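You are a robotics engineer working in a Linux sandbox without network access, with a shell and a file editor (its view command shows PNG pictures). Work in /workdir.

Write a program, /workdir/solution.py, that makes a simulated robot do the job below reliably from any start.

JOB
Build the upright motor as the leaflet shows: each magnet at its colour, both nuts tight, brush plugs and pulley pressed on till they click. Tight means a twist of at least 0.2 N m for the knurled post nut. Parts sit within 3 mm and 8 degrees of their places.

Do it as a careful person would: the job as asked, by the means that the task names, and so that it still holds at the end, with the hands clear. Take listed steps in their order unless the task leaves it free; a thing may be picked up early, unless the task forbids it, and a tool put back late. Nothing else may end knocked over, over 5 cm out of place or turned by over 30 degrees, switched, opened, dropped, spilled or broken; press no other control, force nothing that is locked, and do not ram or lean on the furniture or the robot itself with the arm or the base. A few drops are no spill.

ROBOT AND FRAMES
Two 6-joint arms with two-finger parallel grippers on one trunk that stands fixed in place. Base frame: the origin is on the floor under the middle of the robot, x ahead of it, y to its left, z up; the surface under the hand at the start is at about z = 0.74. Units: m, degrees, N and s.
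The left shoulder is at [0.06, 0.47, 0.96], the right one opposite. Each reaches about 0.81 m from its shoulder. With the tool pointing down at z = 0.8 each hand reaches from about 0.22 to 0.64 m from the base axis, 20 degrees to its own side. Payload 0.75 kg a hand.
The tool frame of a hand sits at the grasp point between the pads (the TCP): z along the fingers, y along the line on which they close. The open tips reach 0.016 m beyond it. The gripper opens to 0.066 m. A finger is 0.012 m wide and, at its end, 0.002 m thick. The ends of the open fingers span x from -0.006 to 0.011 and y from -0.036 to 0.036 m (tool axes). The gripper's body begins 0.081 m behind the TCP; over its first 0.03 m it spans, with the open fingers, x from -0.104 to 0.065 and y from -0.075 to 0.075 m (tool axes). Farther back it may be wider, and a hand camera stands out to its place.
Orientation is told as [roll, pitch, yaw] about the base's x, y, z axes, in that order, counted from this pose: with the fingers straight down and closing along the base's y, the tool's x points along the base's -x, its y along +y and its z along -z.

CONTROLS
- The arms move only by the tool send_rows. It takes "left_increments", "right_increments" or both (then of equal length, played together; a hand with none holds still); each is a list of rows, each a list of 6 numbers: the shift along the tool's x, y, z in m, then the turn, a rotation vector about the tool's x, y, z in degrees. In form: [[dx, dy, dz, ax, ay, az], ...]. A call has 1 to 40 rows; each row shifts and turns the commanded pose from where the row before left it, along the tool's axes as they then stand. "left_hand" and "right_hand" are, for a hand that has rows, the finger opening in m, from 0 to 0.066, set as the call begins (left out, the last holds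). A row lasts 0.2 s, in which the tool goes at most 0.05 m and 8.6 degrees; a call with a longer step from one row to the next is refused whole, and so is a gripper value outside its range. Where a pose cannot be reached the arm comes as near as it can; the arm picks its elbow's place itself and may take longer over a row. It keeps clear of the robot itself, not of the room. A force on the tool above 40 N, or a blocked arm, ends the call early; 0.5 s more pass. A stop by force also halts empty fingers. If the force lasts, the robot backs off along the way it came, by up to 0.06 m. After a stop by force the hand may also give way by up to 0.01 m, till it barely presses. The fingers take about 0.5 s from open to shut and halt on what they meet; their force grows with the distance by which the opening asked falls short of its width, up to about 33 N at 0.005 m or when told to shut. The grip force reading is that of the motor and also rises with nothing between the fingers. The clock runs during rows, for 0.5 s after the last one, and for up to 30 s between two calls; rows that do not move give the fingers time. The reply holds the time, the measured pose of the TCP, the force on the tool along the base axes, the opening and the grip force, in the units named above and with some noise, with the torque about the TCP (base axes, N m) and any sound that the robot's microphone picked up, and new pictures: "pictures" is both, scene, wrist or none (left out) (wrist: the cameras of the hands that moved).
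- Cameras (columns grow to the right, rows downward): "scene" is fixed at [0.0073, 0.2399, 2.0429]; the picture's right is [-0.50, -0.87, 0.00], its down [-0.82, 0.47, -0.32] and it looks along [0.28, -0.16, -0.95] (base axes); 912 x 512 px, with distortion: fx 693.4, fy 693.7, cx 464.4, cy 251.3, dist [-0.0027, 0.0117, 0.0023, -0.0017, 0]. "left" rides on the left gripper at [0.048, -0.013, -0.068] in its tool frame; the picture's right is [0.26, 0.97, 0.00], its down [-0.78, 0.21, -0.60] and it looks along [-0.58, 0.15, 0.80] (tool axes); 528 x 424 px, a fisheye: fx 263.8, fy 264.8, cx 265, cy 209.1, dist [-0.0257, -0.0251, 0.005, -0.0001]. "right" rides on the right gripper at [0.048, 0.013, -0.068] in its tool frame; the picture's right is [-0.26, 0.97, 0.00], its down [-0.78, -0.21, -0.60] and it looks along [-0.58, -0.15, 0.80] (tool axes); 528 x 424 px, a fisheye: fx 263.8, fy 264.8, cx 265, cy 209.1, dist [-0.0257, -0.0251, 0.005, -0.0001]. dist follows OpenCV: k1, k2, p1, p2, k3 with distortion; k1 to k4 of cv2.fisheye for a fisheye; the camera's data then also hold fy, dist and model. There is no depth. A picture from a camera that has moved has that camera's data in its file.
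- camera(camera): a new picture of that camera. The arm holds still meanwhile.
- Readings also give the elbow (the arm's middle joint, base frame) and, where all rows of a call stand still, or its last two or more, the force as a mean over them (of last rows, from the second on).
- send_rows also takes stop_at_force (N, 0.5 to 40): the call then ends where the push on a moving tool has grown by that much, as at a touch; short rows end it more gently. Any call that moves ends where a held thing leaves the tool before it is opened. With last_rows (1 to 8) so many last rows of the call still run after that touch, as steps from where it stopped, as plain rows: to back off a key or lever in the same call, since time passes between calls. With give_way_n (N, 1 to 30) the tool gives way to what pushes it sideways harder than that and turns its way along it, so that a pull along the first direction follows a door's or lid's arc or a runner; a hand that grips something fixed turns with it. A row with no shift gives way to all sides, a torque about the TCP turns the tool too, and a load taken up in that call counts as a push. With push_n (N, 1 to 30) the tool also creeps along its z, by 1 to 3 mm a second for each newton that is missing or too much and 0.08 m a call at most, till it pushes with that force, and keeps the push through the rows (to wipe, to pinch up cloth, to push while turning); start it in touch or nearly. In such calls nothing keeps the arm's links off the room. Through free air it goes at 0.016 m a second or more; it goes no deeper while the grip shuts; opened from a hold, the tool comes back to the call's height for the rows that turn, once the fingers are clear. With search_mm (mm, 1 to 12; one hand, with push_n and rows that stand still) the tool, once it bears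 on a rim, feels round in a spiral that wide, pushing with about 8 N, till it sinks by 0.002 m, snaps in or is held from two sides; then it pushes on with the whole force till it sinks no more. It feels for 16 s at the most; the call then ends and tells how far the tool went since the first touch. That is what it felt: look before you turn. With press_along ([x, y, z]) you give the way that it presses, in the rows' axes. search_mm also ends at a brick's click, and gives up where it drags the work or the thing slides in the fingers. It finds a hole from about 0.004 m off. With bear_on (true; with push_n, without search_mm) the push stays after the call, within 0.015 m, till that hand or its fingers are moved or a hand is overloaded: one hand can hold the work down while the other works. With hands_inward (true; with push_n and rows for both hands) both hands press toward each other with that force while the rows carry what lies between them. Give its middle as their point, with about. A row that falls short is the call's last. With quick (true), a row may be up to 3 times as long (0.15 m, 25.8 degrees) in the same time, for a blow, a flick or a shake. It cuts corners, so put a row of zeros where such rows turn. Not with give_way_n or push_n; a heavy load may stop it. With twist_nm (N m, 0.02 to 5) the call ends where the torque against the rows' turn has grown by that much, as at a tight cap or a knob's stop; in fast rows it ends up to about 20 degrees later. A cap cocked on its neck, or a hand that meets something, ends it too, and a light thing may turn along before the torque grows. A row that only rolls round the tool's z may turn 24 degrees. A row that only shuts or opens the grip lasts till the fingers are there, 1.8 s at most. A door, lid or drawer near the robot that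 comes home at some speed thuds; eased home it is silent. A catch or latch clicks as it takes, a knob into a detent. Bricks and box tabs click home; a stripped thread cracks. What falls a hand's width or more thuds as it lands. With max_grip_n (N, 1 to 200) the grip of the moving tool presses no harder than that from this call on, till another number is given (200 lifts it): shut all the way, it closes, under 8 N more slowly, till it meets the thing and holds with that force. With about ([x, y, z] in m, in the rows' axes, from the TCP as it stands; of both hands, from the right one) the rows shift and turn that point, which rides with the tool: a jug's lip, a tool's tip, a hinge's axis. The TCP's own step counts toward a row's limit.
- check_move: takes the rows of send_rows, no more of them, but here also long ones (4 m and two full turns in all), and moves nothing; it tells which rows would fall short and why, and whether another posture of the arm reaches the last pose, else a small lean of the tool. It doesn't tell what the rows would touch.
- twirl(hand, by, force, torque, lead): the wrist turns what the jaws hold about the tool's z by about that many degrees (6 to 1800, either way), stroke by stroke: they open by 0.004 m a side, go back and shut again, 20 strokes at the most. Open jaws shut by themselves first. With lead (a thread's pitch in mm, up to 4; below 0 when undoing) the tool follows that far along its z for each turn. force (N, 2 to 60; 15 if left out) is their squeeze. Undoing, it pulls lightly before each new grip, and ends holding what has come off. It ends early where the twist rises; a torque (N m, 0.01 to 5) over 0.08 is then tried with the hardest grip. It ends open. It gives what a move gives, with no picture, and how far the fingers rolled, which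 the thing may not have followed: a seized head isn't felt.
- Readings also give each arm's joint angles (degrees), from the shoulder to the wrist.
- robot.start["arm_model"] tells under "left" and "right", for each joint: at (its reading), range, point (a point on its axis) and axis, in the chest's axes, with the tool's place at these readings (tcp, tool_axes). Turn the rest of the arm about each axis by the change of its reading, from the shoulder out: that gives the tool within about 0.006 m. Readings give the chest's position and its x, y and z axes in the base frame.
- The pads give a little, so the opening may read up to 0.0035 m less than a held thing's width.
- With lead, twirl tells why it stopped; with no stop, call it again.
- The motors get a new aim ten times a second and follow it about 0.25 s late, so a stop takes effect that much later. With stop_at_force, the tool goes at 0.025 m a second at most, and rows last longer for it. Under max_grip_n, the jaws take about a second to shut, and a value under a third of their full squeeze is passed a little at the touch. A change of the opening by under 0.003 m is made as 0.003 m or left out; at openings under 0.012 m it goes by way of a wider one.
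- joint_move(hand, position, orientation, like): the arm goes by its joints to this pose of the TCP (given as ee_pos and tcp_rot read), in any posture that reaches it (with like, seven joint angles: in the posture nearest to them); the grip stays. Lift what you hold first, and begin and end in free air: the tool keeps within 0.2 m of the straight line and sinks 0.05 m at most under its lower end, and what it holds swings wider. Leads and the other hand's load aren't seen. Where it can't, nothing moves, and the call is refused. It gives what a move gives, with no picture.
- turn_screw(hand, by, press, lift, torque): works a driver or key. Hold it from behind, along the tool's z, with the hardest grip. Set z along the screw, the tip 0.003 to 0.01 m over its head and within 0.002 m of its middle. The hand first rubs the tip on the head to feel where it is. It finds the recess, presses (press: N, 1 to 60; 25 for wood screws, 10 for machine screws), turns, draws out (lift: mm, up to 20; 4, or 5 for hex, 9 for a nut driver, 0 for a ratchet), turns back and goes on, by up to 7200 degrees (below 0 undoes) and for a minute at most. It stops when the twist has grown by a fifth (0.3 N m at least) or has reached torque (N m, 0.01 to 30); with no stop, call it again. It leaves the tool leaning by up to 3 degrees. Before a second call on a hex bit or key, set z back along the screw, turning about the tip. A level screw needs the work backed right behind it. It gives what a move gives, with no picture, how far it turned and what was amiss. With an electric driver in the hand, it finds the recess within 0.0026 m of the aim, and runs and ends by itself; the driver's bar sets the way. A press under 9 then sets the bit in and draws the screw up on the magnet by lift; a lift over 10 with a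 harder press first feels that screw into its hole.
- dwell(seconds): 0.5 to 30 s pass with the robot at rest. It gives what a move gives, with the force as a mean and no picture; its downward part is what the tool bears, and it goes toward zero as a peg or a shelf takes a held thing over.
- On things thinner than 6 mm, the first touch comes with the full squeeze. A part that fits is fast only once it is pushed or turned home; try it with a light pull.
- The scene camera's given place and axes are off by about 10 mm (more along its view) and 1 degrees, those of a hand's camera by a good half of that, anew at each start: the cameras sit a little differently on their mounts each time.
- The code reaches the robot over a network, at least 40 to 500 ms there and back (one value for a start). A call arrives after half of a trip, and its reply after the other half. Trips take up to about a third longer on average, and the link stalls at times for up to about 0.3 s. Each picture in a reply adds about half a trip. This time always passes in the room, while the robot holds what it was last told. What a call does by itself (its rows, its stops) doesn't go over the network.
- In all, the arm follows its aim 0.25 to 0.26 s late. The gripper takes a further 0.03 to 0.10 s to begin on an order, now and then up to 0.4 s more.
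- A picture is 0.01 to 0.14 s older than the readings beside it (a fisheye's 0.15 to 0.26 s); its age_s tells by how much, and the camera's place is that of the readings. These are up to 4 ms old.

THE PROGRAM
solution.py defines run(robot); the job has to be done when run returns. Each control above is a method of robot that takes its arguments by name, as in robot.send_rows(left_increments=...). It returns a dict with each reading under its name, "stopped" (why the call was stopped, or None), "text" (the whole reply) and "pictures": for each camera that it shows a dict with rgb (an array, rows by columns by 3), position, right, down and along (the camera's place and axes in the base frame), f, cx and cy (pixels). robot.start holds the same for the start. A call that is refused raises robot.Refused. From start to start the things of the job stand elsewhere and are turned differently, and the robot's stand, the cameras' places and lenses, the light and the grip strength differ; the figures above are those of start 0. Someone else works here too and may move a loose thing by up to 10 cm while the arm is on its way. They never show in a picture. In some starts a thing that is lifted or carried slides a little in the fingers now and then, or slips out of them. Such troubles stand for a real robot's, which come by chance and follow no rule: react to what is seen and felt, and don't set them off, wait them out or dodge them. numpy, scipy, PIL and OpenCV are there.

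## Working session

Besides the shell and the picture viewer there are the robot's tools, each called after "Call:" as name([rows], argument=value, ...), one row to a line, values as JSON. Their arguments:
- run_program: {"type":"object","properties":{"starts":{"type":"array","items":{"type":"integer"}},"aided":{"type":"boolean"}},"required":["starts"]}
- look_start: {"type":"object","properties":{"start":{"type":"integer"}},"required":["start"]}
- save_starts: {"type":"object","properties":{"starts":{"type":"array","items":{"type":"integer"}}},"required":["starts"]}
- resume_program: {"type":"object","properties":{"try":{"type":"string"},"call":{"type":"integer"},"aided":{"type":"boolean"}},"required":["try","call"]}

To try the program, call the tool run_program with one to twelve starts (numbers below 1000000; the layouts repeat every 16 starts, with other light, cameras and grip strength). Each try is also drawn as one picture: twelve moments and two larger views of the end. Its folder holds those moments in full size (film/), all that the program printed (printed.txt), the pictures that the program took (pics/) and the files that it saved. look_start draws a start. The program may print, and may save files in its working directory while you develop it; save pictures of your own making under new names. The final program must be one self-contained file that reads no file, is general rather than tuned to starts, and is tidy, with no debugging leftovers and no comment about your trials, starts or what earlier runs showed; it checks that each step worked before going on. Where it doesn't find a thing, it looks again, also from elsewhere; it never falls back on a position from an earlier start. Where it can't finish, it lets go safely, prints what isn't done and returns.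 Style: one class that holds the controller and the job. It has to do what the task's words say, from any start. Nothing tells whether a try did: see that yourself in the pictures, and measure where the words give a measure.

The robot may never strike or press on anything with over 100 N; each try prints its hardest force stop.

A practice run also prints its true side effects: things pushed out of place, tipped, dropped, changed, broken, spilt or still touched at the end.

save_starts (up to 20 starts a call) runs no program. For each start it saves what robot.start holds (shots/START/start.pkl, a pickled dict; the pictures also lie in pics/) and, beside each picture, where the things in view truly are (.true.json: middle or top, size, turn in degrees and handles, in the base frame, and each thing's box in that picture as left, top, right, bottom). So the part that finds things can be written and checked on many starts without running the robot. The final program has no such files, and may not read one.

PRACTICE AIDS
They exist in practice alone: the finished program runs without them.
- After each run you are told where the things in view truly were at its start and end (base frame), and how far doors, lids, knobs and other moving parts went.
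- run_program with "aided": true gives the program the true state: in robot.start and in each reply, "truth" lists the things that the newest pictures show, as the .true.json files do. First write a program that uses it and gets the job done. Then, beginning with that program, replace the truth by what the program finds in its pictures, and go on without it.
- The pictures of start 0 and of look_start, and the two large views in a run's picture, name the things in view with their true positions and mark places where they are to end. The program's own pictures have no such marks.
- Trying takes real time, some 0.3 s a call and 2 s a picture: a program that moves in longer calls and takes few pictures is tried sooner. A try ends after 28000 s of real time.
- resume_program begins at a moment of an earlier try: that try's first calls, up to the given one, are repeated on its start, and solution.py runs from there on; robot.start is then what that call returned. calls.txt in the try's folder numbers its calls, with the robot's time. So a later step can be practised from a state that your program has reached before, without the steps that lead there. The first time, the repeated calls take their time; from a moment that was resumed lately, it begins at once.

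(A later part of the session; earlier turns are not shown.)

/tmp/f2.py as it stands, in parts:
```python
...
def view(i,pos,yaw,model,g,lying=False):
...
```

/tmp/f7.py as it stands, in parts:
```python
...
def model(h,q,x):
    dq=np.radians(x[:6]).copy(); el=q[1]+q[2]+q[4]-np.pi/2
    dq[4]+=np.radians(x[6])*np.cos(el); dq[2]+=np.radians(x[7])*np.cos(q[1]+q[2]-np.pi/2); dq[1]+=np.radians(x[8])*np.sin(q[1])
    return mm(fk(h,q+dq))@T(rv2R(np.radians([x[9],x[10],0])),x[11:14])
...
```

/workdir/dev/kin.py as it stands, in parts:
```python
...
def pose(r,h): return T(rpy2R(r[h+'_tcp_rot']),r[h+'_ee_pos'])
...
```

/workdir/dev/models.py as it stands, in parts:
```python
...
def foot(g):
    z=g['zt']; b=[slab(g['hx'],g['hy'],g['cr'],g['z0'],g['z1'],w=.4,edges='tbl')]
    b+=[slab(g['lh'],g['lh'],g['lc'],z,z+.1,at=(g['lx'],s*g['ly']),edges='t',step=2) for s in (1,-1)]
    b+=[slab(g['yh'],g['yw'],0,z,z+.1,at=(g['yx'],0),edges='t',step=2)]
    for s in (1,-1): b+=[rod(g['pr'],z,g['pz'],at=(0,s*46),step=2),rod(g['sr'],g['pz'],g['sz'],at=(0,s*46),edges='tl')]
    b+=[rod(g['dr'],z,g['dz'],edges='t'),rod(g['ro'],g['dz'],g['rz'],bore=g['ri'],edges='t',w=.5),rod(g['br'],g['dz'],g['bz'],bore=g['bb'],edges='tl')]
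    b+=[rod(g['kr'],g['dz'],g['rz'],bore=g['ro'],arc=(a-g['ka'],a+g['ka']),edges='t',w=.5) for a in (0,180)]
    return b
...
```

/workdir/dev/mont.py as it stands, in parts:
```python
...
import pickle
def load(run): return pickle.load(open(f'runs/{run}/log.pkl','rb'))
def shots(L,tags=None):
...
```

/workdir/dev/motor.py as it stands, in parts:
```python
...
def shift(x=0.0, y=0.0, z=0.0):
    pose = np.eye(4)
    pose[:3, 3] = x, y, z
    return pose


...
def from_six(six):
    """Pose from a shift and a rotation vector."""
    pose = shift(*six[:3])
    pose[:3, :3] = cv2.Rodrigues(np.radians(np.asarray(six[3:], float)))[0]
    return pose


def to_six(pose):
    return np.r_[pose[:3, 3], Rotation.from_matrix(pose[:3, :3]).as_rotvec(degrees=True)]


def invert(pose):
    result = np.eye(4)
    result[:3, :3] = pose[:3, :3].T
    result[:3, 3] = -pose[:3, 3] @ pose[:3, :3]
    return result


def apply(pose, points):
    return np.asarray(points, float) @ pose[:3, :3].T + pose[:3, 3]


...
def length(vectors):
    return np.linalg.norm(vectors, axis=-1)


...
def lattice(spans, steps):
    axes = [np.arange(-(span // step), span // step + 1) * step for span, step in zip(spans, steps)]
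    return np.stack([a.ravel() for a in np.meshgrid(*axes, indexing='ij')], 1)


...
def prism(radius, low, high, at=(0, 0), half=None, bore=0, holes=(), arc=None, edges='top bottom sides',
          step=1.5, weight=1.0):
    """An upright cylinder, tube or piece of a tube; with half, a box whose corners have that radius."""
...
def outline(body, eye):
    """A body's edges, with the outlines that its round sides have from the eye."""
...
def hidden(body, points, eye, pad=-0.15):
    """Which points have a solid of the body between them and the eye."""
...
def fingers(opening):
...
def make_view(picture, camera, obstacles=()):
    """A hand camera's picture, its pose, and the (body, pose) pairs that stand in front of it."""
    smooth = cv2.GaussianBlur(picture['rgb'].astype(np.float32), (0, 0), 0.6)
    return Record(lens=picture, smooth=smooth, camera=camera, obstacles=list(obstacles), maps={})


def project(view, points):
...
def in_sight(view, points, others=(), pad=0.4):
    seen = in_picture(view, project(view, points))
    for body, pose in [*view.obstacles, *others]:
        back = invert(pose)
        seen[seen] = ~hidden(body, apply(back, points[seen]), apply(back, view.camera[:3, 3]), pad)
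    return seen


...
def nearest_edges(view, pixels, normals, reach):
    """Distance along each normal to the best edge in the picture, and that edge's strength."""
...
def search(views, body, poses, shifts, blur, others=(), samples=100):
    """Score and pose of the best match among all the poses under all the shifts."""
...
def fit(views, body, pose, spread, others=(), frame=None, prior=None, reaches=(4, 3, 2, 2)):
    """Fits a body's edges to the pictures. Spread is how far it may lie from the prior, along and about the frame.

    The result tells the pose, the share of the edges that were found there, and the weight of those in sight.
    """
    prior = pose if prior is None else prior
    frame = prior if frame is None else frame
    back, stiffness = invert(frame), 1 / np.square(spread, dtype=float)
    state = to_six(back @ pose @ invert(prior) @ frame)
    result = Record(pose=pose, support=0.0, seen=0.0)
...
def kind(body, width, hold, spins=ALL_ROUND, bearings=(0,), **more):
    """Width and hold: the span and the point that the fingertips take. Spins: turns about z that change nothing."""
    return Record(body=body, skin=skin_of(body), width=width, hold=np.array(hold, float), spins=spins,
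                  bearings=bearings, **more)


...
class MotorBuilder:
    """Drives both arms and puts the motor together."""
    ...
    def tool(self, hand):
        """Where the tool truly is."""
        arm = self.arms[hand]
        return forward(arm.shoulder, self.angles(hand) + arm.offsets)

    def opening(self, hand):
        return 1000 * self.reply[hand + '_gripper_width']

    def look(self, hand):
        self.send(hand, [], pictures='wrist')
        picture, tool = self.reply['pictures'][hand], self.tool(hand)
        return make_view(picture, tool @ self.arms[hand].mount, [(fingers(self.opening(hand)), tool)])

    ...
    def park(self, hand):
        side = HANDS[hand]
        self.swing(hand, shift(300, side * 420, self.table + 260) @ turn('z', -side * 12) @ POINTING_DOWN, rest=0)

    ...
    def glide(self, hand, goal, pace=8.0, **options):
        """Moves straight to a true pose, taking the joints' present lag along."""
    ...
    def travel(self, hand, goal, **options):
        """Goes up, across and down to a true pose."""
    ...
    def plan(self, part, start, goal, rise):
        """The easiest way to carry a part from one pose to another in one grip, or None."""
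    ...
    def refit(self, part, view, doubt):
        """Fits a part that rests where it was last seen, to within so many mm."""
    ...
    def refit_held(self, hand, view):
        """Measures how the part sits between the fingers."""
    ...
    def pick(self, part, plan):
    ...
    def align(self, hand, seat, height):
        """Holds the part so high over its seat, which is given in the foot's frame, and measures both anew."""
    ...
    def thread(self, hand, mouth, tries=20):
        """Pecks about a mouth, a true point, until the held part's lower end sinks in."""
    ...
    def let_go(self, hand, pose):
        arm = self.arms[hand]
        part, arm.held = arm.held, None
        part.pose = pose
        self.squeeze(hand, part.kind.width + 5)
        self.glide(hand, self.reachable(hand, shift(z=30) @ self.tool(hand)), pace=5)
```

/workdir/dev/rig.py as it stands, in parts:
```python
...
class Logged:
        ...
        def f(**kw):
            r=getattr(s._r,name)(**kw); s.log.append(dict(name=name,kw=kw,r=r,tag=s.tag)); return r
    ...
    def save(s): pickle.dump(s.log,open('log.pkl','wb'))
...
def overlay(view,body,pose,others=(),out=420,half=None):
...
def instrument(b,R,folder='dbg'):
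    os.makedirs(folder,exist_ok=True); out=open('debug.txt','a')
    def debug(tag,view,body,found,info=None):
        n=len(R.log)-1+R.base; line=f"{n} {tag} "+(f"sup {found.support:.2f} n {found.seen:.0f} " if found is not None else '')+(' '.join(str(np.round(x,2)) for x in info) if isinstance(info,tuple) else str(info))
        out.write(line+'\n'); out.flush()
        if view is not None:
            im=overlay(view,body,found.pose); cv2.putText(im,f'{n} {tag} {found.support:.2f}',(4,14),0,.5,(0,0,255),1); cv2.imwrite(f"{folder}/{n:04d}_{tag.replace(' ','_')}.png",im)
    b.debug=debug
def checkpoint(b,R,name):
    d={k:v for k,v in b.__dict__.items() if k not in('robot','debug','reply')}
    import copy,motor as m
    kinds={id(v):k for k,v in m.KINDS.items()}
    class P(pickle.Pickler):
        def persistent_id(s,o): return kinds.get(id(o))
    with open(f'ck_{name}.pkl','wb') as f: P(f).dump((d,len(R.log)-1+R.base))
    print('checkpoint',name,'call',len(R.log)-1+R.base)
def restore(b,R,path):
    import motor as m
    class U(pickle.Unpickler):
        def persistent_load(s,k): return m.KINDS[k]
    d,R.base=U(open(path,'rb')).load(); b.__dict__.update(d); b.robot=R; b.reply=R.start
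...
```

View /workdir/v/a.png

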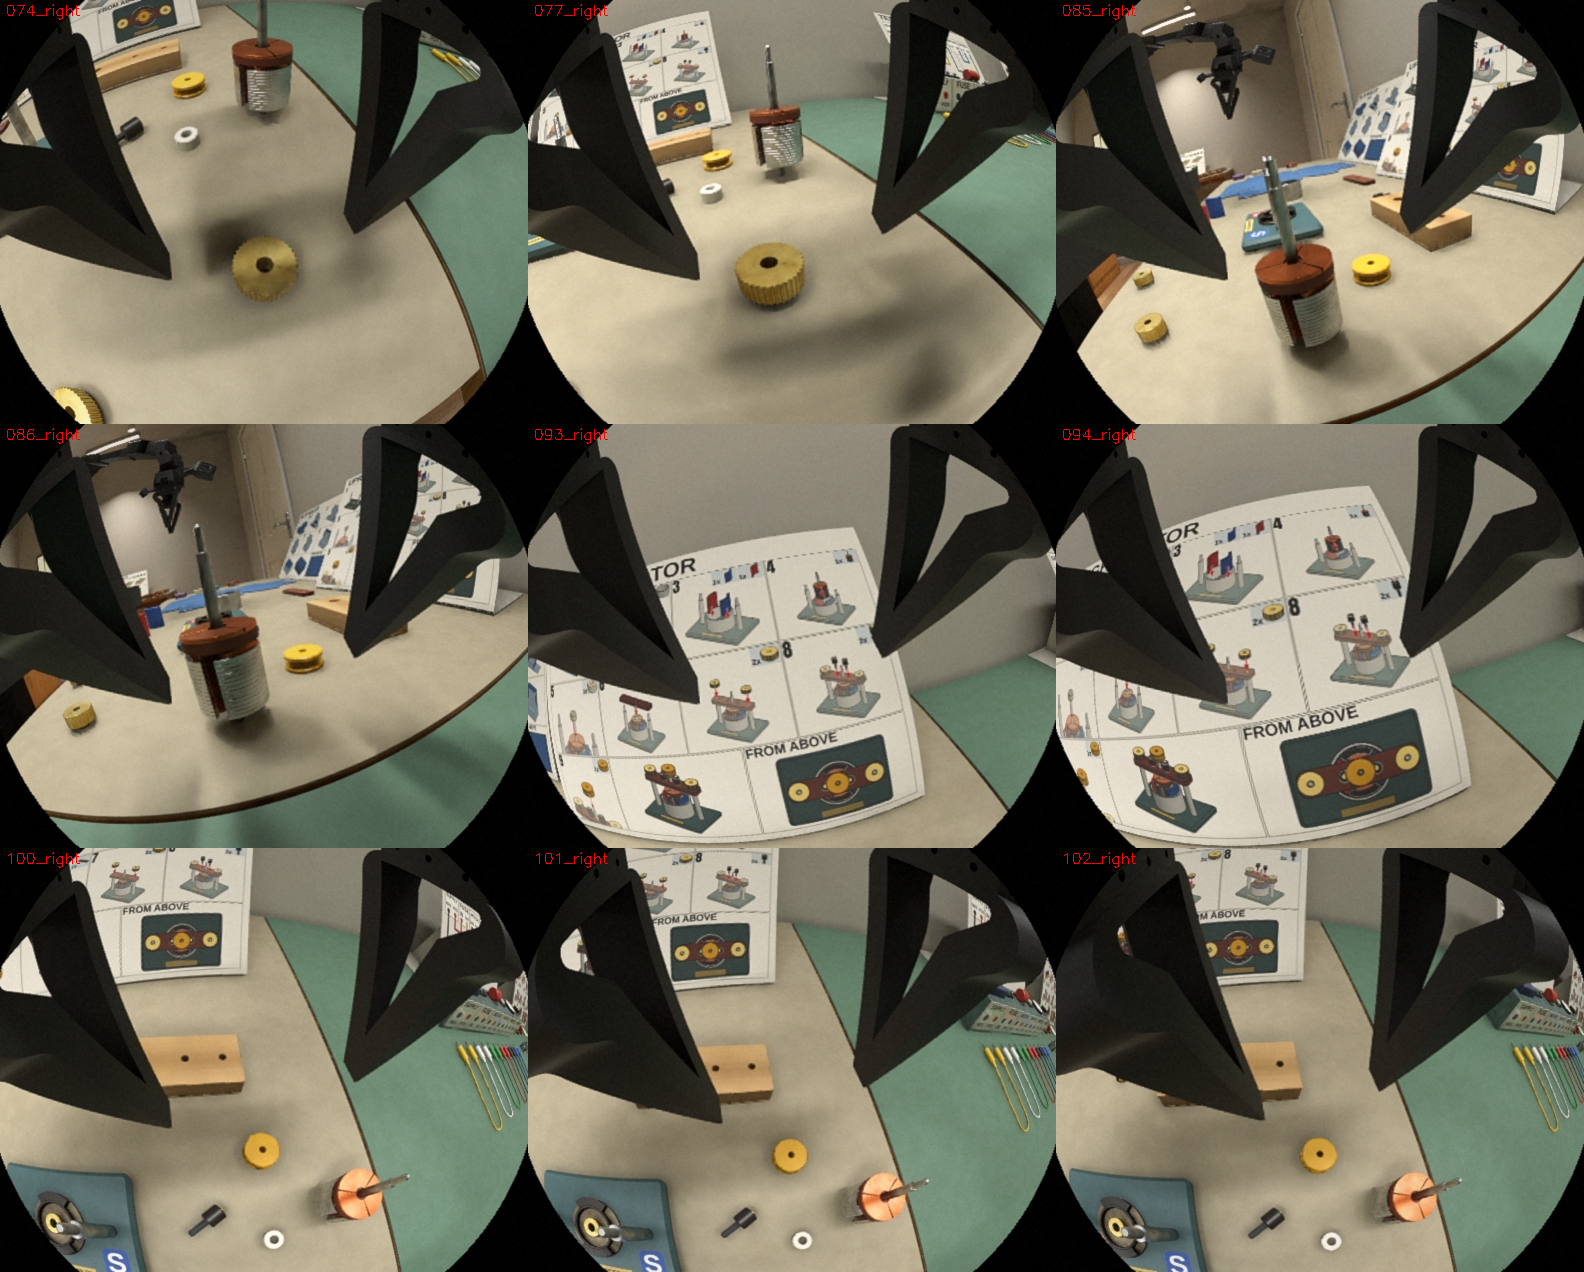

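```bash
cd /workdir && cat > solution.py <<'EOF'
import sys; sys.path.insert(0,'/workdir/dev')
from rig import *
from motor import *
def run(robot):
    R=Logged(robot); b=MotorBuilder(R); instrument(b,R)
    try:
        restore(b,R,'/workdir/runs/015_start0/ck_blue magnet.pkl')
        b.park('left')
        for p,mouths,stop in zip(b.parts[3:],((29,9.1),(46,31),(37.9,17.5)),(0,0,0)):
            pl=b.plan(p,p.pose,shift(z=stop)@b.foot@p.seat,50); h=pl.hand; print(p.name,h,pl.lean,pl.cost)
            o='left' if h=='right' else 'right'; b.park(o)
            seat=invert(b.foot)@shift(z=-stop)@pl.goal
            if not b.pick(p,pl): break
            b.travel(h,shift(z=mouths[0]+12)@b.foot@seat@p.grip)
            checkpoint(b,R,p.name+' held')
            b.align(h,seat,mouths[0]+5)
            for k,mouth in enumerate(mouths):
                if k: b.glide(h,shift(z=mouth+3)@b.foot@seat@p.grip,pace=3); v=b.look(h); b.refit_held(h,v)
                ok=b.thread(h,apply(b.foot@seat,[0,0,mouth]),10); print(ok); b.look(h)
                if not ok: return
            b.glide(h,shift(z=stop-1)@b.foot@seat@p.grip,pace=3)
            print('down',to_six(invert(b.foot@seat)@b.tool(h)@invert(p.grip)),b.reply[h+'_wrist_force'])
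            b.let_go(h,b.foot@seat); v=b.look(h); f=b.refit(p,v,3); b.debug('placed',v,p.kind.body,f,to_six(invert(p.pose)@f.pose))
            checkpoint(b,R,p.name)
    finally: R.save()
EOF
./build
```

```text
(no output)
```

Call:
resume_program(try="015_start0", call=83, aided=true)

```text
start 0: the program ran to its end; ended at 284 s after 34 calls; force stops 0; side effects: e2 armature is still touched; picture: runs/016_start0/film.png
truly, at the start (base frame, m): steel yoke ring middle [0.431, 0.235, 0.756], turned 164.0 degrees; red magnet middle [0.285, 0.132, 0.759], turned 174.0 degrees; blue magnet middle [0.29, 0.217, 0.759], turned -110.0 degrees; copper armature middle [0.4, -0.154, 0.789], turned 65.0 degrees; white thrust collar middle [0.383, -0.1, 0.744], turned -161.0 degrees; brown bearing bridge middle [0.582, 0.254, 0.744], turned -86.0 degrees; knurled post nut middle [0.24, -0.024, 0.746], turned -50.0 degrees; knurled post nut middle [0.289, -0.122, 0.746], turned 43.0 degrees; black brush plug middle [0.552, 0.074, 0.746], turned 16.0 degrees; black brush plug middle [0.405, -0.055, 0.746], turned 123.0 degrees; yellow drive pulley middle [0.454, -0.106, 0.746], turned -49.0 degrees; motor foot middle [0.4, 0.06, 0.786], turned -90.0 degrees; blue mailer right inner wall middle [0.377, 0.386, 0.741], turned to 0.0 degrees (shut 90.0, open 0.0); drilled parts block middle [0.535, -0.04, 0.751], turned -90.0 degrees; blue mailer right wall top middle [0.377, 0.42, 0.741], turned to 0.0 degrees (shut 90.0, open 0.0); blue mailer right outer wall middle [0.377, 0.455, 0.741], turned to 0.0 degrees (shut 90.0, open 0.0)
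truly, at the end (base frame, m): steel yoke ring middle [0.4, 0.061, 0.77], turned 134.0 degrees; red magnet middle [0.401, 0.081, 0.777], turned 88.0 degrees; blue magnet middle [0.398, 0.041, 0.776], turned -94.0 degrees; copper armature middle [0.401, 0.063, 0.813], turned 45.0 degrees; white thrust collar middle [0.383, -0.1, 0.744], turned -161.0 degrees; brown bearing bridge middle [0.582, 0.254, 0.744], turned -86.0 degrees; knurled post nut middle [0.24, -0.024, 0.746], turned -50.0 degrees; knurled post nut middle [0.289, -0.122, 0.746], turned 43.0 degrees; black brush plug middle [0.552, 0.074, 0.746], turned 16.0 degrees; black brush plug middle [0.405, -0.055, 0.746], turned 123.0 degrees; yellow drive pulley middle [0.454, -0.106, 0.746], turned -49.0 degrees; motor foot middle [0.4, 0.06, 0.786], turned -90.0 degrees; drilled parts block middle [0.535, -0.04, 0.751], turned -90.0 degrees; blue mailer right front ear middle [0.285, 0.463, 0.741], turned to -0.0 degrees (shut 90.0, open 0.0); blue mailer right wall top middle [0.377, 0.42, 0.741], turned to 0.0 degrees (shut 90.0, open 0.0); blue mailer right outer wall middle [0.377, 0.455, 0.741], turned to 0.0 degrees (shut 90.0, open 0.0)
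truly, parts that move: blue mailer right inner wall turns from 90 (shut) to 0 (open) degrees: 0 at the start, 0 to 0 on the way, 0 at the end; blue mailer right wall top turns from 90 (shut) to 0 (open) degrees: 0 at the start, 0 to 0 on the way, 0 at the end; blue mailer right outer wall turns from 90 (shut) to 0 (open) degrees: 0 at the start, 0 to 0 on the way, 0 at the end; blue mailer right front ear turns from 90 (shut) to 0 (open) degrees: -0 at the start, -0 to -0 on the way, -0 at the end; blue mailer right back ear turns from 90 (shut) to 0 (open) degrees: 0 at the start, 0 to 0 on the way, 0 at the end
armature right 20 1.8911216296537787
checkpoint armature held call 96
True
False
```

```bash
cd /workdir && cat runs/016_start0/debug.txt; ./show 016 pick held foot; ls runs/016_start0/pics | grep png | tr '\n' ' '
```

```text
87 pick sup 0.63 n 222 [ 0.01  0.04  0.39 -0.16 -0.31  0.  ]
90 pick sup 0.73 n 241 [-0.09 -0.42  0.88 -0.42 -0.12  0.  ]
91 at grasp [-0.51  0.4   0.27  0.08  0.16 -0.02]
92 shut 35.0 33.5
94 held sup 0.57 n 262 [-2.72  0.56  3.06 -0.13  3.46 -0.84]
99 held sup 0.71 n 259 [ 2.7   0.46 -1.32  0.67 -6.42 -0.79]
99 foot sup 0.82 n 264 [ 0.05  0.84 -0.4  -0.02 -0.31 -0.11]
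102 held sup 0.69 n 259 [ 0.07  0.03 -0.1   0.    0.02  0.02]
102 foot sup 0.82 n 292 [ 0.33  0.29  0.27 -0.16  0.23  0.19]
103 peck [0. 0.] [ 0.6   1.06 -3.06] [0.8 2.  1.3]
106 held sup 0.63 n 258 [ 0.16  0.04 -0.33  0.07  0.05 -0.04]
107 peck [0. 0.] [ 0.77  1.17 -0.02] [0.6 0.5 2.7]
108 peck [0. 0.] [1.31 0.76 0.17] [4.1 7.1 6.3]
109 peck [0. 0.] [ 0.26 -1.05  0.08] [-0.5 -1.5  3.3]
110 peck [-0.25  0.  ] [-0.79 -0.11 -0.06] [ 0.1 -0.1  4.6]
111 peck [0.25 0.  ] [-0.39 -0.1  -0.05] [-0.3 -1.   4.4]
112 peck [0.5 0. ] [-0.19 -0.   -0.05] [-0.8 -1.8  3.8]
113 peck [ 0.75 -0.25] [ 0.11  0.27 -0.06] [ 0.6 -0.2  5.7]
114 peck [ 1.   -0.25] [ 1.73  0.59 -0.2 ] [2.9 4.5 5.2]
115 peck [ 1.  -0.5] [ 1.03 -0.47  0.02] [1.4 1.7 5. ]
116 peck [-0.5  1. ] [ 0.57  1.05 -0.13] [3.2 4.9 6.8]
109_left.png 114_right.png 118_right.png 123_right.png 129_right.png 132_right.png 134_right.png 137_right.png 149_right.png 
```

View /workdir/v/a.png

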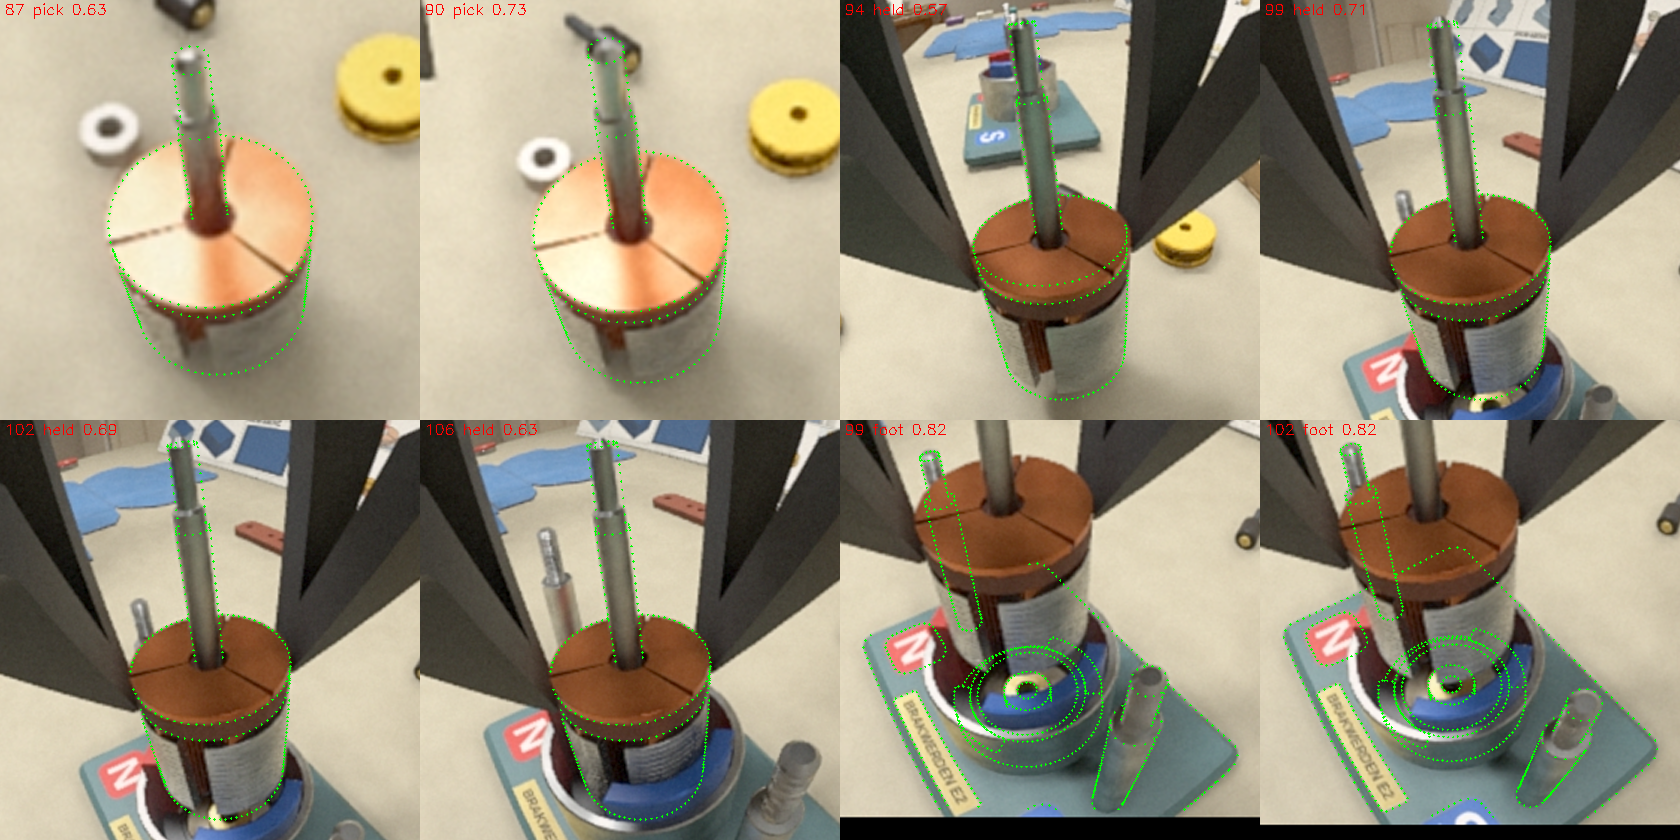

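```bash
cd /workdir && cat > dev/dims.py <<'EOF'
"""offline: rebuild views from a run's log, fit model dimensions"""
from rig import *
from motor import *
class Fake:
    def __init__(s,start): s.start=start
def builder(ck):
    st=pickle.load(open('/workdir/shots/0/start.pkl','rb')); R=Fake(st); b=MotorBuilder(R); restore(b,R,ck); return b,R
def log_of(run):
    return pickle.load(open(glob.glob(f'/workdir/runs/{run}*')[0]+'/log.pkl','rb'))
def view_at(b,L,n,base=0):
    r=L[n-base]['r']; b.reply=r; hand=[h for h in r['pictures'] if h!='scene'][0]; tool=b.tool(hand)
    v=make_view(r['pictures'][hand],tool@b.arms[hand].mount,[(fingers(b.opening(hand)),tool)]); v.tool=tool; v.hand=hand; v.n=n
    return v
def dimfit(model,g,free,items,reaches=(5,4,3,2,2),sig=2.,pose_sd=(10,10,10,5,5,.01)):
    """items: [view, pose, others, group]; poses in a group move together (in the body frame)"""
    g0=dict(g); groups=sorted({it[3] for it in items}); nf=len(free)
    for reach in reaches:
        A=[];D=[];W=[]
        for v,M,others,grp in items:
            eye=apply(invert(M),v.camera[:3,3]); body=model(g); E=outline(body,eye)
            ok=~hidden(body,E[:,:3],eye)&in_sight(v,apply(M,E[:,:3]),others); i=np.flatnonzero(ok)
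            P=apply(M,E[i,:3]); uv=project(v,P); al=(project(v,P+.05*E[i,3:6]@M[:3,:3].T)-uv)/.05; sc=length(al)+1e-9; n=al[:,::-1]*[1,-1]/sc[:,None]
            d,st=nearest_edges(v,uv,n,reach); J=np.zeros((len(i),nf+6*len(groups)))
            for a,key in enumerate(free):
                for e in (.002,-.002):
                    E2=outline(model({**g,key:g[key]+e}),eye)
                    if len(E2)==len(E): J[:,a]=((project(v,apply(M,E2[i,:3]))-uv)*n).sum(1)/e; break
            k=nf+6*groups.index(grp)
            J[:,k:k+6]=np.stack([((project(v,apply(M@from_six(e),E[i,:3]))-uv)*n).sum(1)/1e-3 for e in np.eye(6)*1e-3],1)
            A.append(J);D.append(d);W.append(np.minimum(st,20)/20*E[i,6]*np.minimum(1,sc/1.5))
        A=np.vstack(A);d=np.concatenate(D);w0=np.concatenate(W);x=np.zeros(A.shape[1])
        pr=np.r_[np.full(nf,1/sig**2),np.tile(1/np.square(pose_sd),len(groups))]; b0=np.r_[[g0[k]-g[k] for k in free],np.zeros(6*len(groups))]
        for c in (reach,reach/2,reach/3,reach/4):
            w=w0/(1+((d-A@x)/c)**2); H=A.T@(A*w[:,None])+np.diag(pr); x=np.linalg.solve(H,A.T@(w*d)+pr*b0)
        for a,key in enumerate(free): g[key]+=x[a]
        for it in items: k=nf+6*groups.index(it[3]); it[1]=it[1]@from_six(x[k:k+6])
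    sd=np.sqrt(np.diag(np.linalg.inv(H)))[:nf]*.5
    print('med res',np.median(np.abs(d-A@x)[w0>0]).round(3),{k:f'{g[k]:.2f}±{s:.2f}' for k,s in zip(free,sd)})
def sheet(ims,cols=4,out='/workdir/v/a.png'):
    ims=list(ims); cols=min(cols,len(ims))
    while len(ims)%cols: ims.append(ims[0]*0)
    cv2.imwrite(out,np.vstack([np.hstack(ims[i:i+cols]) for i in range(0,len(ims),cols)]))
def crop(view,centre,half,out=500,gamma=.75):
    c=project(view,np.array(centre,float)); s=out/2/half
    im=cv2.warpAffine(view.lens['rgb'][:,:,::-1],np.array([[-s,0,out/2+s*c[0]],[0,-s,out/2+s*c[1]]]),(out,out),flags=cv2.INTER_CUBIC)
    return (255*(im/255.)**gamma).astype(np.uint8)
EOF
cat > /tmp/t.py <<'EOF'
from dims import *
b,R=builder('/workdir/runs/015_start0/ck_blue magnet.pkl'); L=log_of('016')
p=b.parts[3]
V={n:view_at(b,L,n,83) for n in (87,90,94,99,102,106)}
L5=log_of('005')
def arm(g): return [prism(g['sr'],0,g['c0'],edges='bottom sides'),prism(g['cr'],g['c0'],g['c1'],edges='bottom sides'),prism(g['dr'],g['d0'],g['d1']),prism(g['r1'],g['d1'],g['z1'],edges='top sides'),prism(g['r2'],g['z1'],g['z2'],edges='top sides')]
g=dict(sr=3,c0=10,c1=42,cr=17.7,dr=18,d0=46,d1=52,r1=3,z1=86,r2=2.2,z2=98)
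items=[]
for n in (87,90): items.append([V[n],p.pose.copy(),[],n])
b.reply=L[92-83]['r']; grip=invert(p.pose)@b.tool('right')
for n in (94,99,102): items.append([V[n],V[n].tool@invert(grip),[],'held' and 94])
# side views of run 005
b5,_=builder('/workdir/runs/015_start0/ck_blue magnet.pkl')
for k,l in enumerate(L5):
    if l['tag']=='arm' and l['r'].get('pictures'):
        v=view_at(b5,L5,k); M=search([v],arm(g),[p.pose],lattice((6,6,6),(1,1,1)),1.5)[1]; items.append([v,M,[],k+1000])
dimfit(arm,g,['sr','c0','cr','d0','r1','z1','r2','z2'],items)
dimfit(arm,g,['sr','c0','cr','d0','r1','z1','r2','z2'],items)
print(to_six(invert(items[2][0].tool@invert(grip))@items[2][1]))
for it in items: print(to_six(invert(p.pose)@it[1]))
sheet([overlay(it[0],arm(g),it[1],out=520) for it in items[1:2]+items[2:4]+items[5:]],3)
EOF
./py /tmp/t.py
```

```text
Traceback (most recent call last):
  File "/tmp/t.py", line 17, in <module>
    dimfit(arm,g,['sr','c0','cr','d0','r1','z1','r2','z2'],items)
    ~~~~~~^^^^^^^^^^^^^^^^^^^^^^^^^^^^^^^^^^^^^^^^^^^^^^^^^^^^^^^
  File "/workdir/dev/dims.py", line 20, in dimfit
    eye=apply(invert(M),v.camera[:3,3]); body=model(g); E=outline(body,eye)
                                              ~~~~~^^^
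  File "/tmp/t.py", line 6, in arm
    def arm(g): return [prism(g['sr'],0,g['c0'],edges='bottom sides'),prism(g['cr'],g['c0'],g['c1'],edges='bottom sides'),prism(g['dr'],g['d0'],g['d1']),prism(g['r1'],g['d1'],g['z1'],edges='top sides'),prism(g['r2'],g['z1'],g['z2'],edges='top sides')]
                        ~~~~~^^^^^^^^^^^^^^^^^^^^^^^^^^^^^^^^^^^^^^^^
  File "/workdir/dev/motor.py", line 149, in prism
    skin = np.vstack(rim(0, False))[::max(round(2.5 / step), 1), :3]
           ~~~~~~~~~^^^^^^^^^^^^^^^
ValueError: need at least one array to concatenate
```

View /workdir/v/a.png

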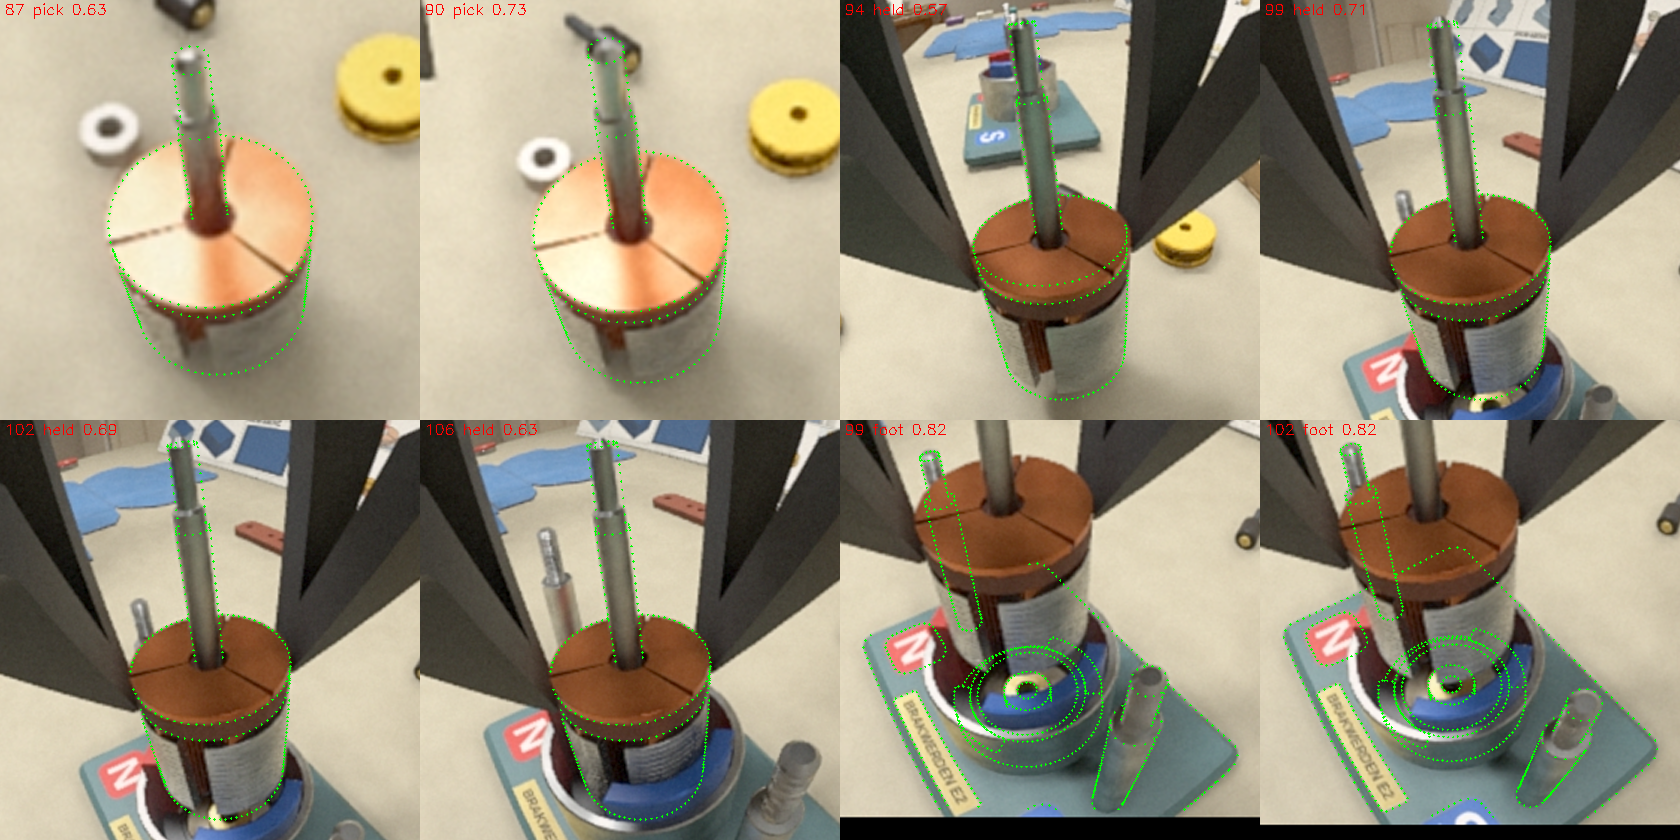

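```bash
cd /workdir && cat > /tmp/t2.py <<'EOF'
from dims import *
b,R=builder('/workdir/runs/015_start0/ck_blue magnet.pkl'); L5=log_of('005'); p=b.parts[3]
ims=[]
for k,l in enumerate(L5):
    if l['r'].get('pictures') and l['tag'] in('arm','nut'):
        v=view_at(b,L5,k); print(k,l['tag'])
        if l['tag']=='arm': ims.append(crop(v,apply(p.pose,[0,0,55]),125,560))
        else: ims.append(crop(v,apply(p.pose,[0,0,45]),75,560))
sheet(ims[:2]+ims[3:],4)
EOF
./py /tmp/t2.py
```

```text
54 nut
57 nut
60 arm
63 arm
64 arm
```

View /workdir/v/a.png

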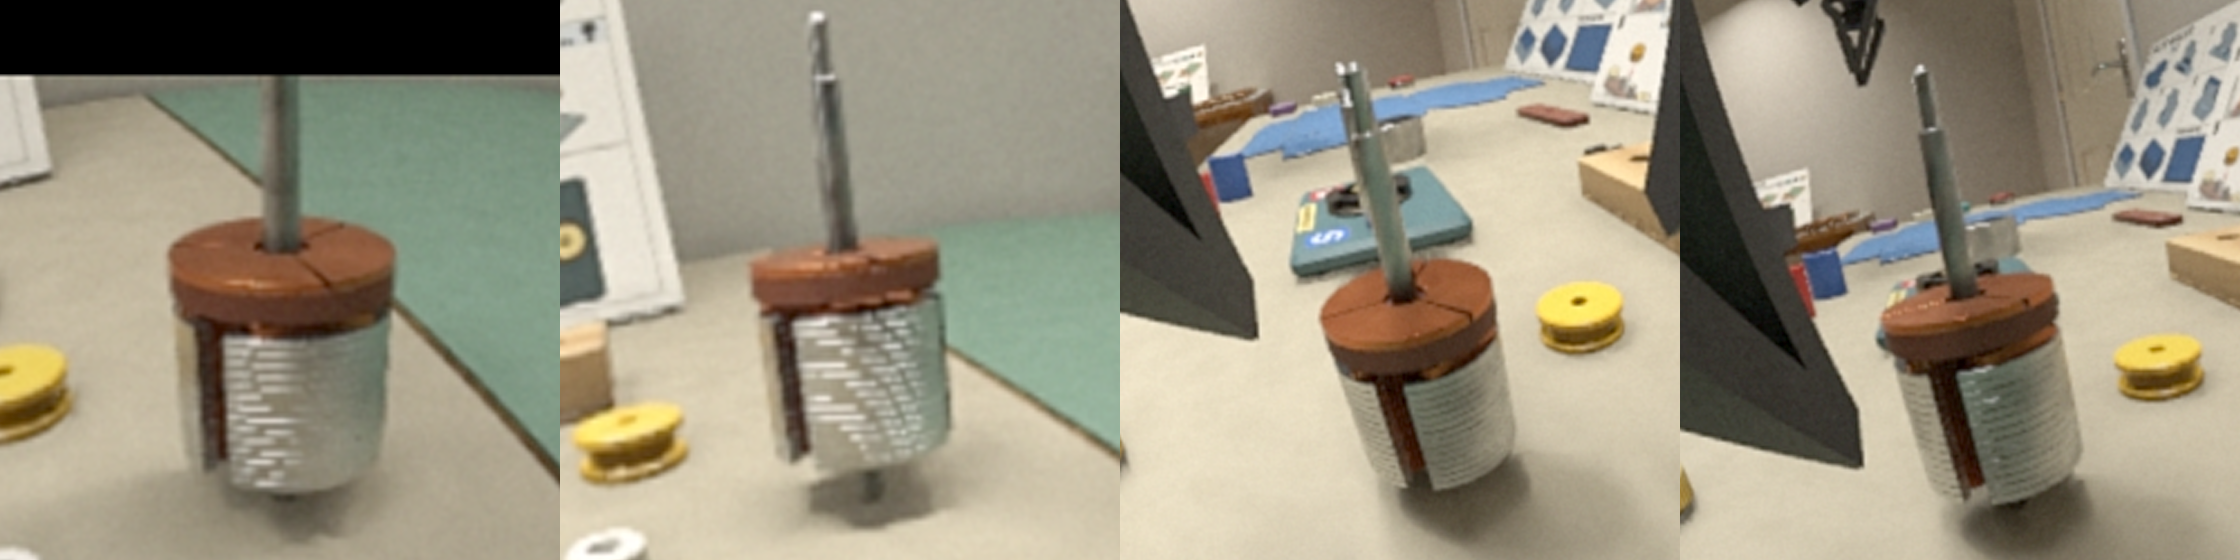

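```bash
cd /workdir && python3 - <<'EOF'
s=open('/tmp/t.py').read()
s=s.replace("def arm(g): return [prism(g['sr'],0,g['c0'],edges='bottom sides'),prism(g['cr'],g['c0'],g['c1'],edges='bottom sides'),prism(g['dr'],g['d0'],g['d1']),prism(g['r1'],g['d1'],g['z1'],edges='top sides'),prism(g['r2'],g['z1'],g['z2'],edges='top sides')]",
"def arm(g): return [prism(g['sr'],0,g['c0'],edges='sides'),prism(g['cr'],g['c0'],g['c1']),prism(g['dr'],g['d0'],g['d1']),prism(g['r1'],g['d1'],g['z1'],edges='top sides'),prism(g['r2'],g['z1'],g['z2'],edges='top sides')]")
s=s.replace("g=dict(sr=3,c0=10,c1=42,cr=17.7,dr=18,d0=46,d1=52,r1=3,z1=86,r2=2.2,z2=98)","g=dict(sr=2,c0=10,c1=41,cr=17.9,dr=18,d0=45.5,d1=51.5,r1=3,z1=86,r2=2.0,z2=97.5)")
s=s.replace("['sr','c0','cr','d0','r1','z1','r2','z2']","['c0','c1','cr','d0','r1','z1','r2','z2']")
open('/tmp/t.py','w').write(s)
EOF
./py /tmp/t.py
```

```text
med res 0.328 {'c0': '13.14±0.09', 'c1': '41.51±0.05', 'cr': '17.71±0.03', 'd0': '43.71±0.05', 'r1': '2.79±0.01', 'z1': '86.36±0.07', 'r2': '1.85±0.02', 'z2': '97.36±0.07'}
med res 0.322 {'c0': '13.56±0.10', 'c1': '43.17±0.05', 'cr': '17.82±0.03', 'd0': '43.44±0.05', 'r1': '2.81±0.01', 'z1': '85.87±0.06', 'r2': '1.86±0.02', 'z2': '97.57±0.07'}
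[ 2.63  1.09 -0.24 -0.56 -2.49 -0.02]
[ 0.26 -0.06 -0.58 -0.35  0.07  0.  ]
[ 1.15  0.24 -0.84 -0.12 -0.36  0.  ]
[-6.12  5.37 10.46  0.15 -0.77  0.5 ]
[196.02  89.95  49.58   0.95  -5.04 -20.52]
[194.8   90.05  48.39  -0.57   0.83 -21.26]
[-0.06  0.28 -1.38 -0.23  0.27 -0.  ]
[ 2.7   0.77 -0.76  0.95 -2.95  0.01]
[ 4.05  0.92 -0.81  0.99 -3.47  0.02]
```

View /workdir/v/a.png

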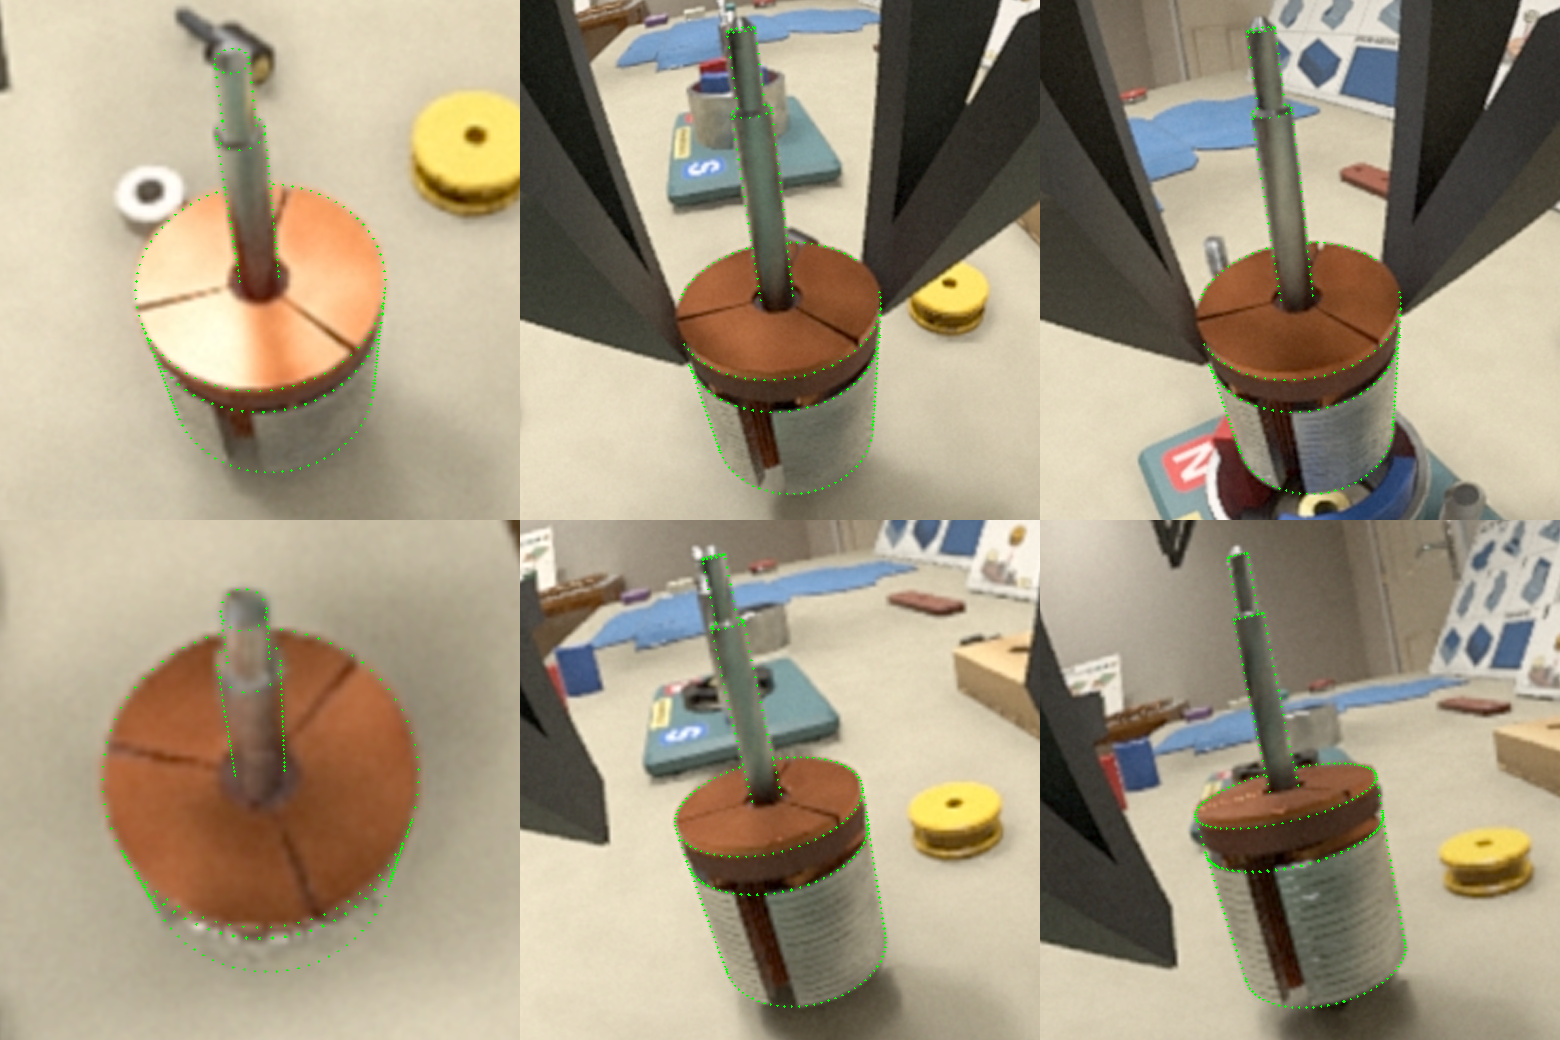

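```bash
cd /workdir && cat > /tmp/t.py <<'EOF'
from dims import *
b,R=builder('/workdir/runs/015_start0/ck_blue magnet.pkl'); L=log_of('016')
p=b.parts[3]
V={n:view_at(b,L,n,83) for n in (87,90,94,99,102,106)}
L5=log_of('005')
def arm(g): return [prism(g['sr'],0,g['c0'],edges='sides'),prism(g['cr'],g['c0'],g['c1']),prism(g['dr'],g['d0'],g['d1']),prism(g['hr'],g['d1'],g['d1']+.5,edges='top'),prism(g['r1'],g['d1'],g['z1'],edges='top sides'),prism(g['r2'],g['z1'],g['z2'],edges='sides'),prism(1.05,g['z2'],98,edges='top')]
g=dict(sr=2,c0=11,c1=41,cr=17.9,dr=18,d0=45,d1=50.8,r1=2.9,z1=85,r2=1.9,z2=96.5,hr=4.2)
items=[]
for n in (87,90): items.append([V[n],p.pose.copy(),[],n])
for k,l in enumerate(L5):
    if l['tag'] in('arm','nut') and l['r'].get('pictures'):
        v=view_at(b,L5,k); M=search([v],arm(g),[p.pose],lattice((3,3,2),(.5,.5,.5)),1.5)[1]; items.append([v,M,[],k+1000])
for i in range(2): dimfit(arm,g,['c0','c1','cr','dr','d0','d1','hr','r1','z1','r2','z2'],items,pose_sd=(1,1,.02,.02,.02,.01),reaches=(3,3,2,2))
for it in items: print(it[3],to_six(invert(p.pose)@it[1]))
b.reply=L[92-83]['r']; grip=invert(p.pose)@b.tool('right')
ims=[overlay(it[0],arm(g),it[1],out=520) for it in items[1:2]+items[2:4]+items[5:]]
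for n in (94,99,102):
    v=V[n]; M=v.tool@invert(grip); pv=v.tool@shift(*FINGERTIP); f=fit([v],arm(g),M,[1.5,.3,1.5,1,3,2],frame=pv,reaches=(6,4,3,2,2)); print(n,f.support,to_six(invert(pv)@f.pose@invert(M)@pv),to_six(invert(M)@f.pose))
ims.append(overlay(v,arm(g),f.pose,out=520))
sheet(ims,3)
EOF
./py /tmp/t.py
```

```text
med res 0.388 {'c0': '12.69±0.10', 'c1': '41.28±0.06', 'cr': '17.82±0.03', 'dr': '18.01±0.02', 'd0': '44.06±0.07', 'd1': '51.13±0.05', 'hr': '4.39±0.05', 'r1': '2.88±0.02', 'z1': '84.99±0.08', 'r2': '1.91±0.03', 'z2': '96.50±1.00'}
med res 0.383 {'c0': '12.80±0.10', 'c1': '41.35±0.06', 'cr': '17.81±0.03', 'dr': '18.00±0.02', 'd0': '44.11±0.07', 'd1': '51.18±0.05', 'hr': '4.38±0.05', 'r1': '2.88±0.02', 'z1': '84.97±0.08', 'r2': '1.91±0.03', 'z2': '96.50±1.00'}
87 [ 0.29  0.28 -0.   -0.03  0.    0.  ]
90 [ 0.78  0.36 -0.   -0.03  0.   -0.  ]
1054 [ 0.16 -2.79 -0.99 -0.    0.    0.  ]
1057 [-0.71 -1.92 -0.52 -0.01  0.02 -0.  ]
1060 [ 0.18  0.73 -0.01 -0.    0.02 -0.  ]
1063 [ 2.11  0.71 -0.97 -0.03 -0.01 -0.  ]
1064 [ 2.03  0.37  0.   -0.04 -0.02  0.  ]
94 0.682238823875573 [-1.17  1.03  0.24  1.66 -2.11 -0.85] [ 2.77  1.04  0.2  -0.54 -2.75  0.24]
99 0.7465553539233168 [-1.07  1.08  0.16  1.59 -1.97 -0.7 ] [ 2.49  1.05  0.23 -0.51 -2.57  0.11]
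102 0.7387855056384571 [-1.08  1.06  0.24  1.62 -1.96 -0.77] [ 2.55  1.01  0.17 -0.56 -2.59  0.18]
```

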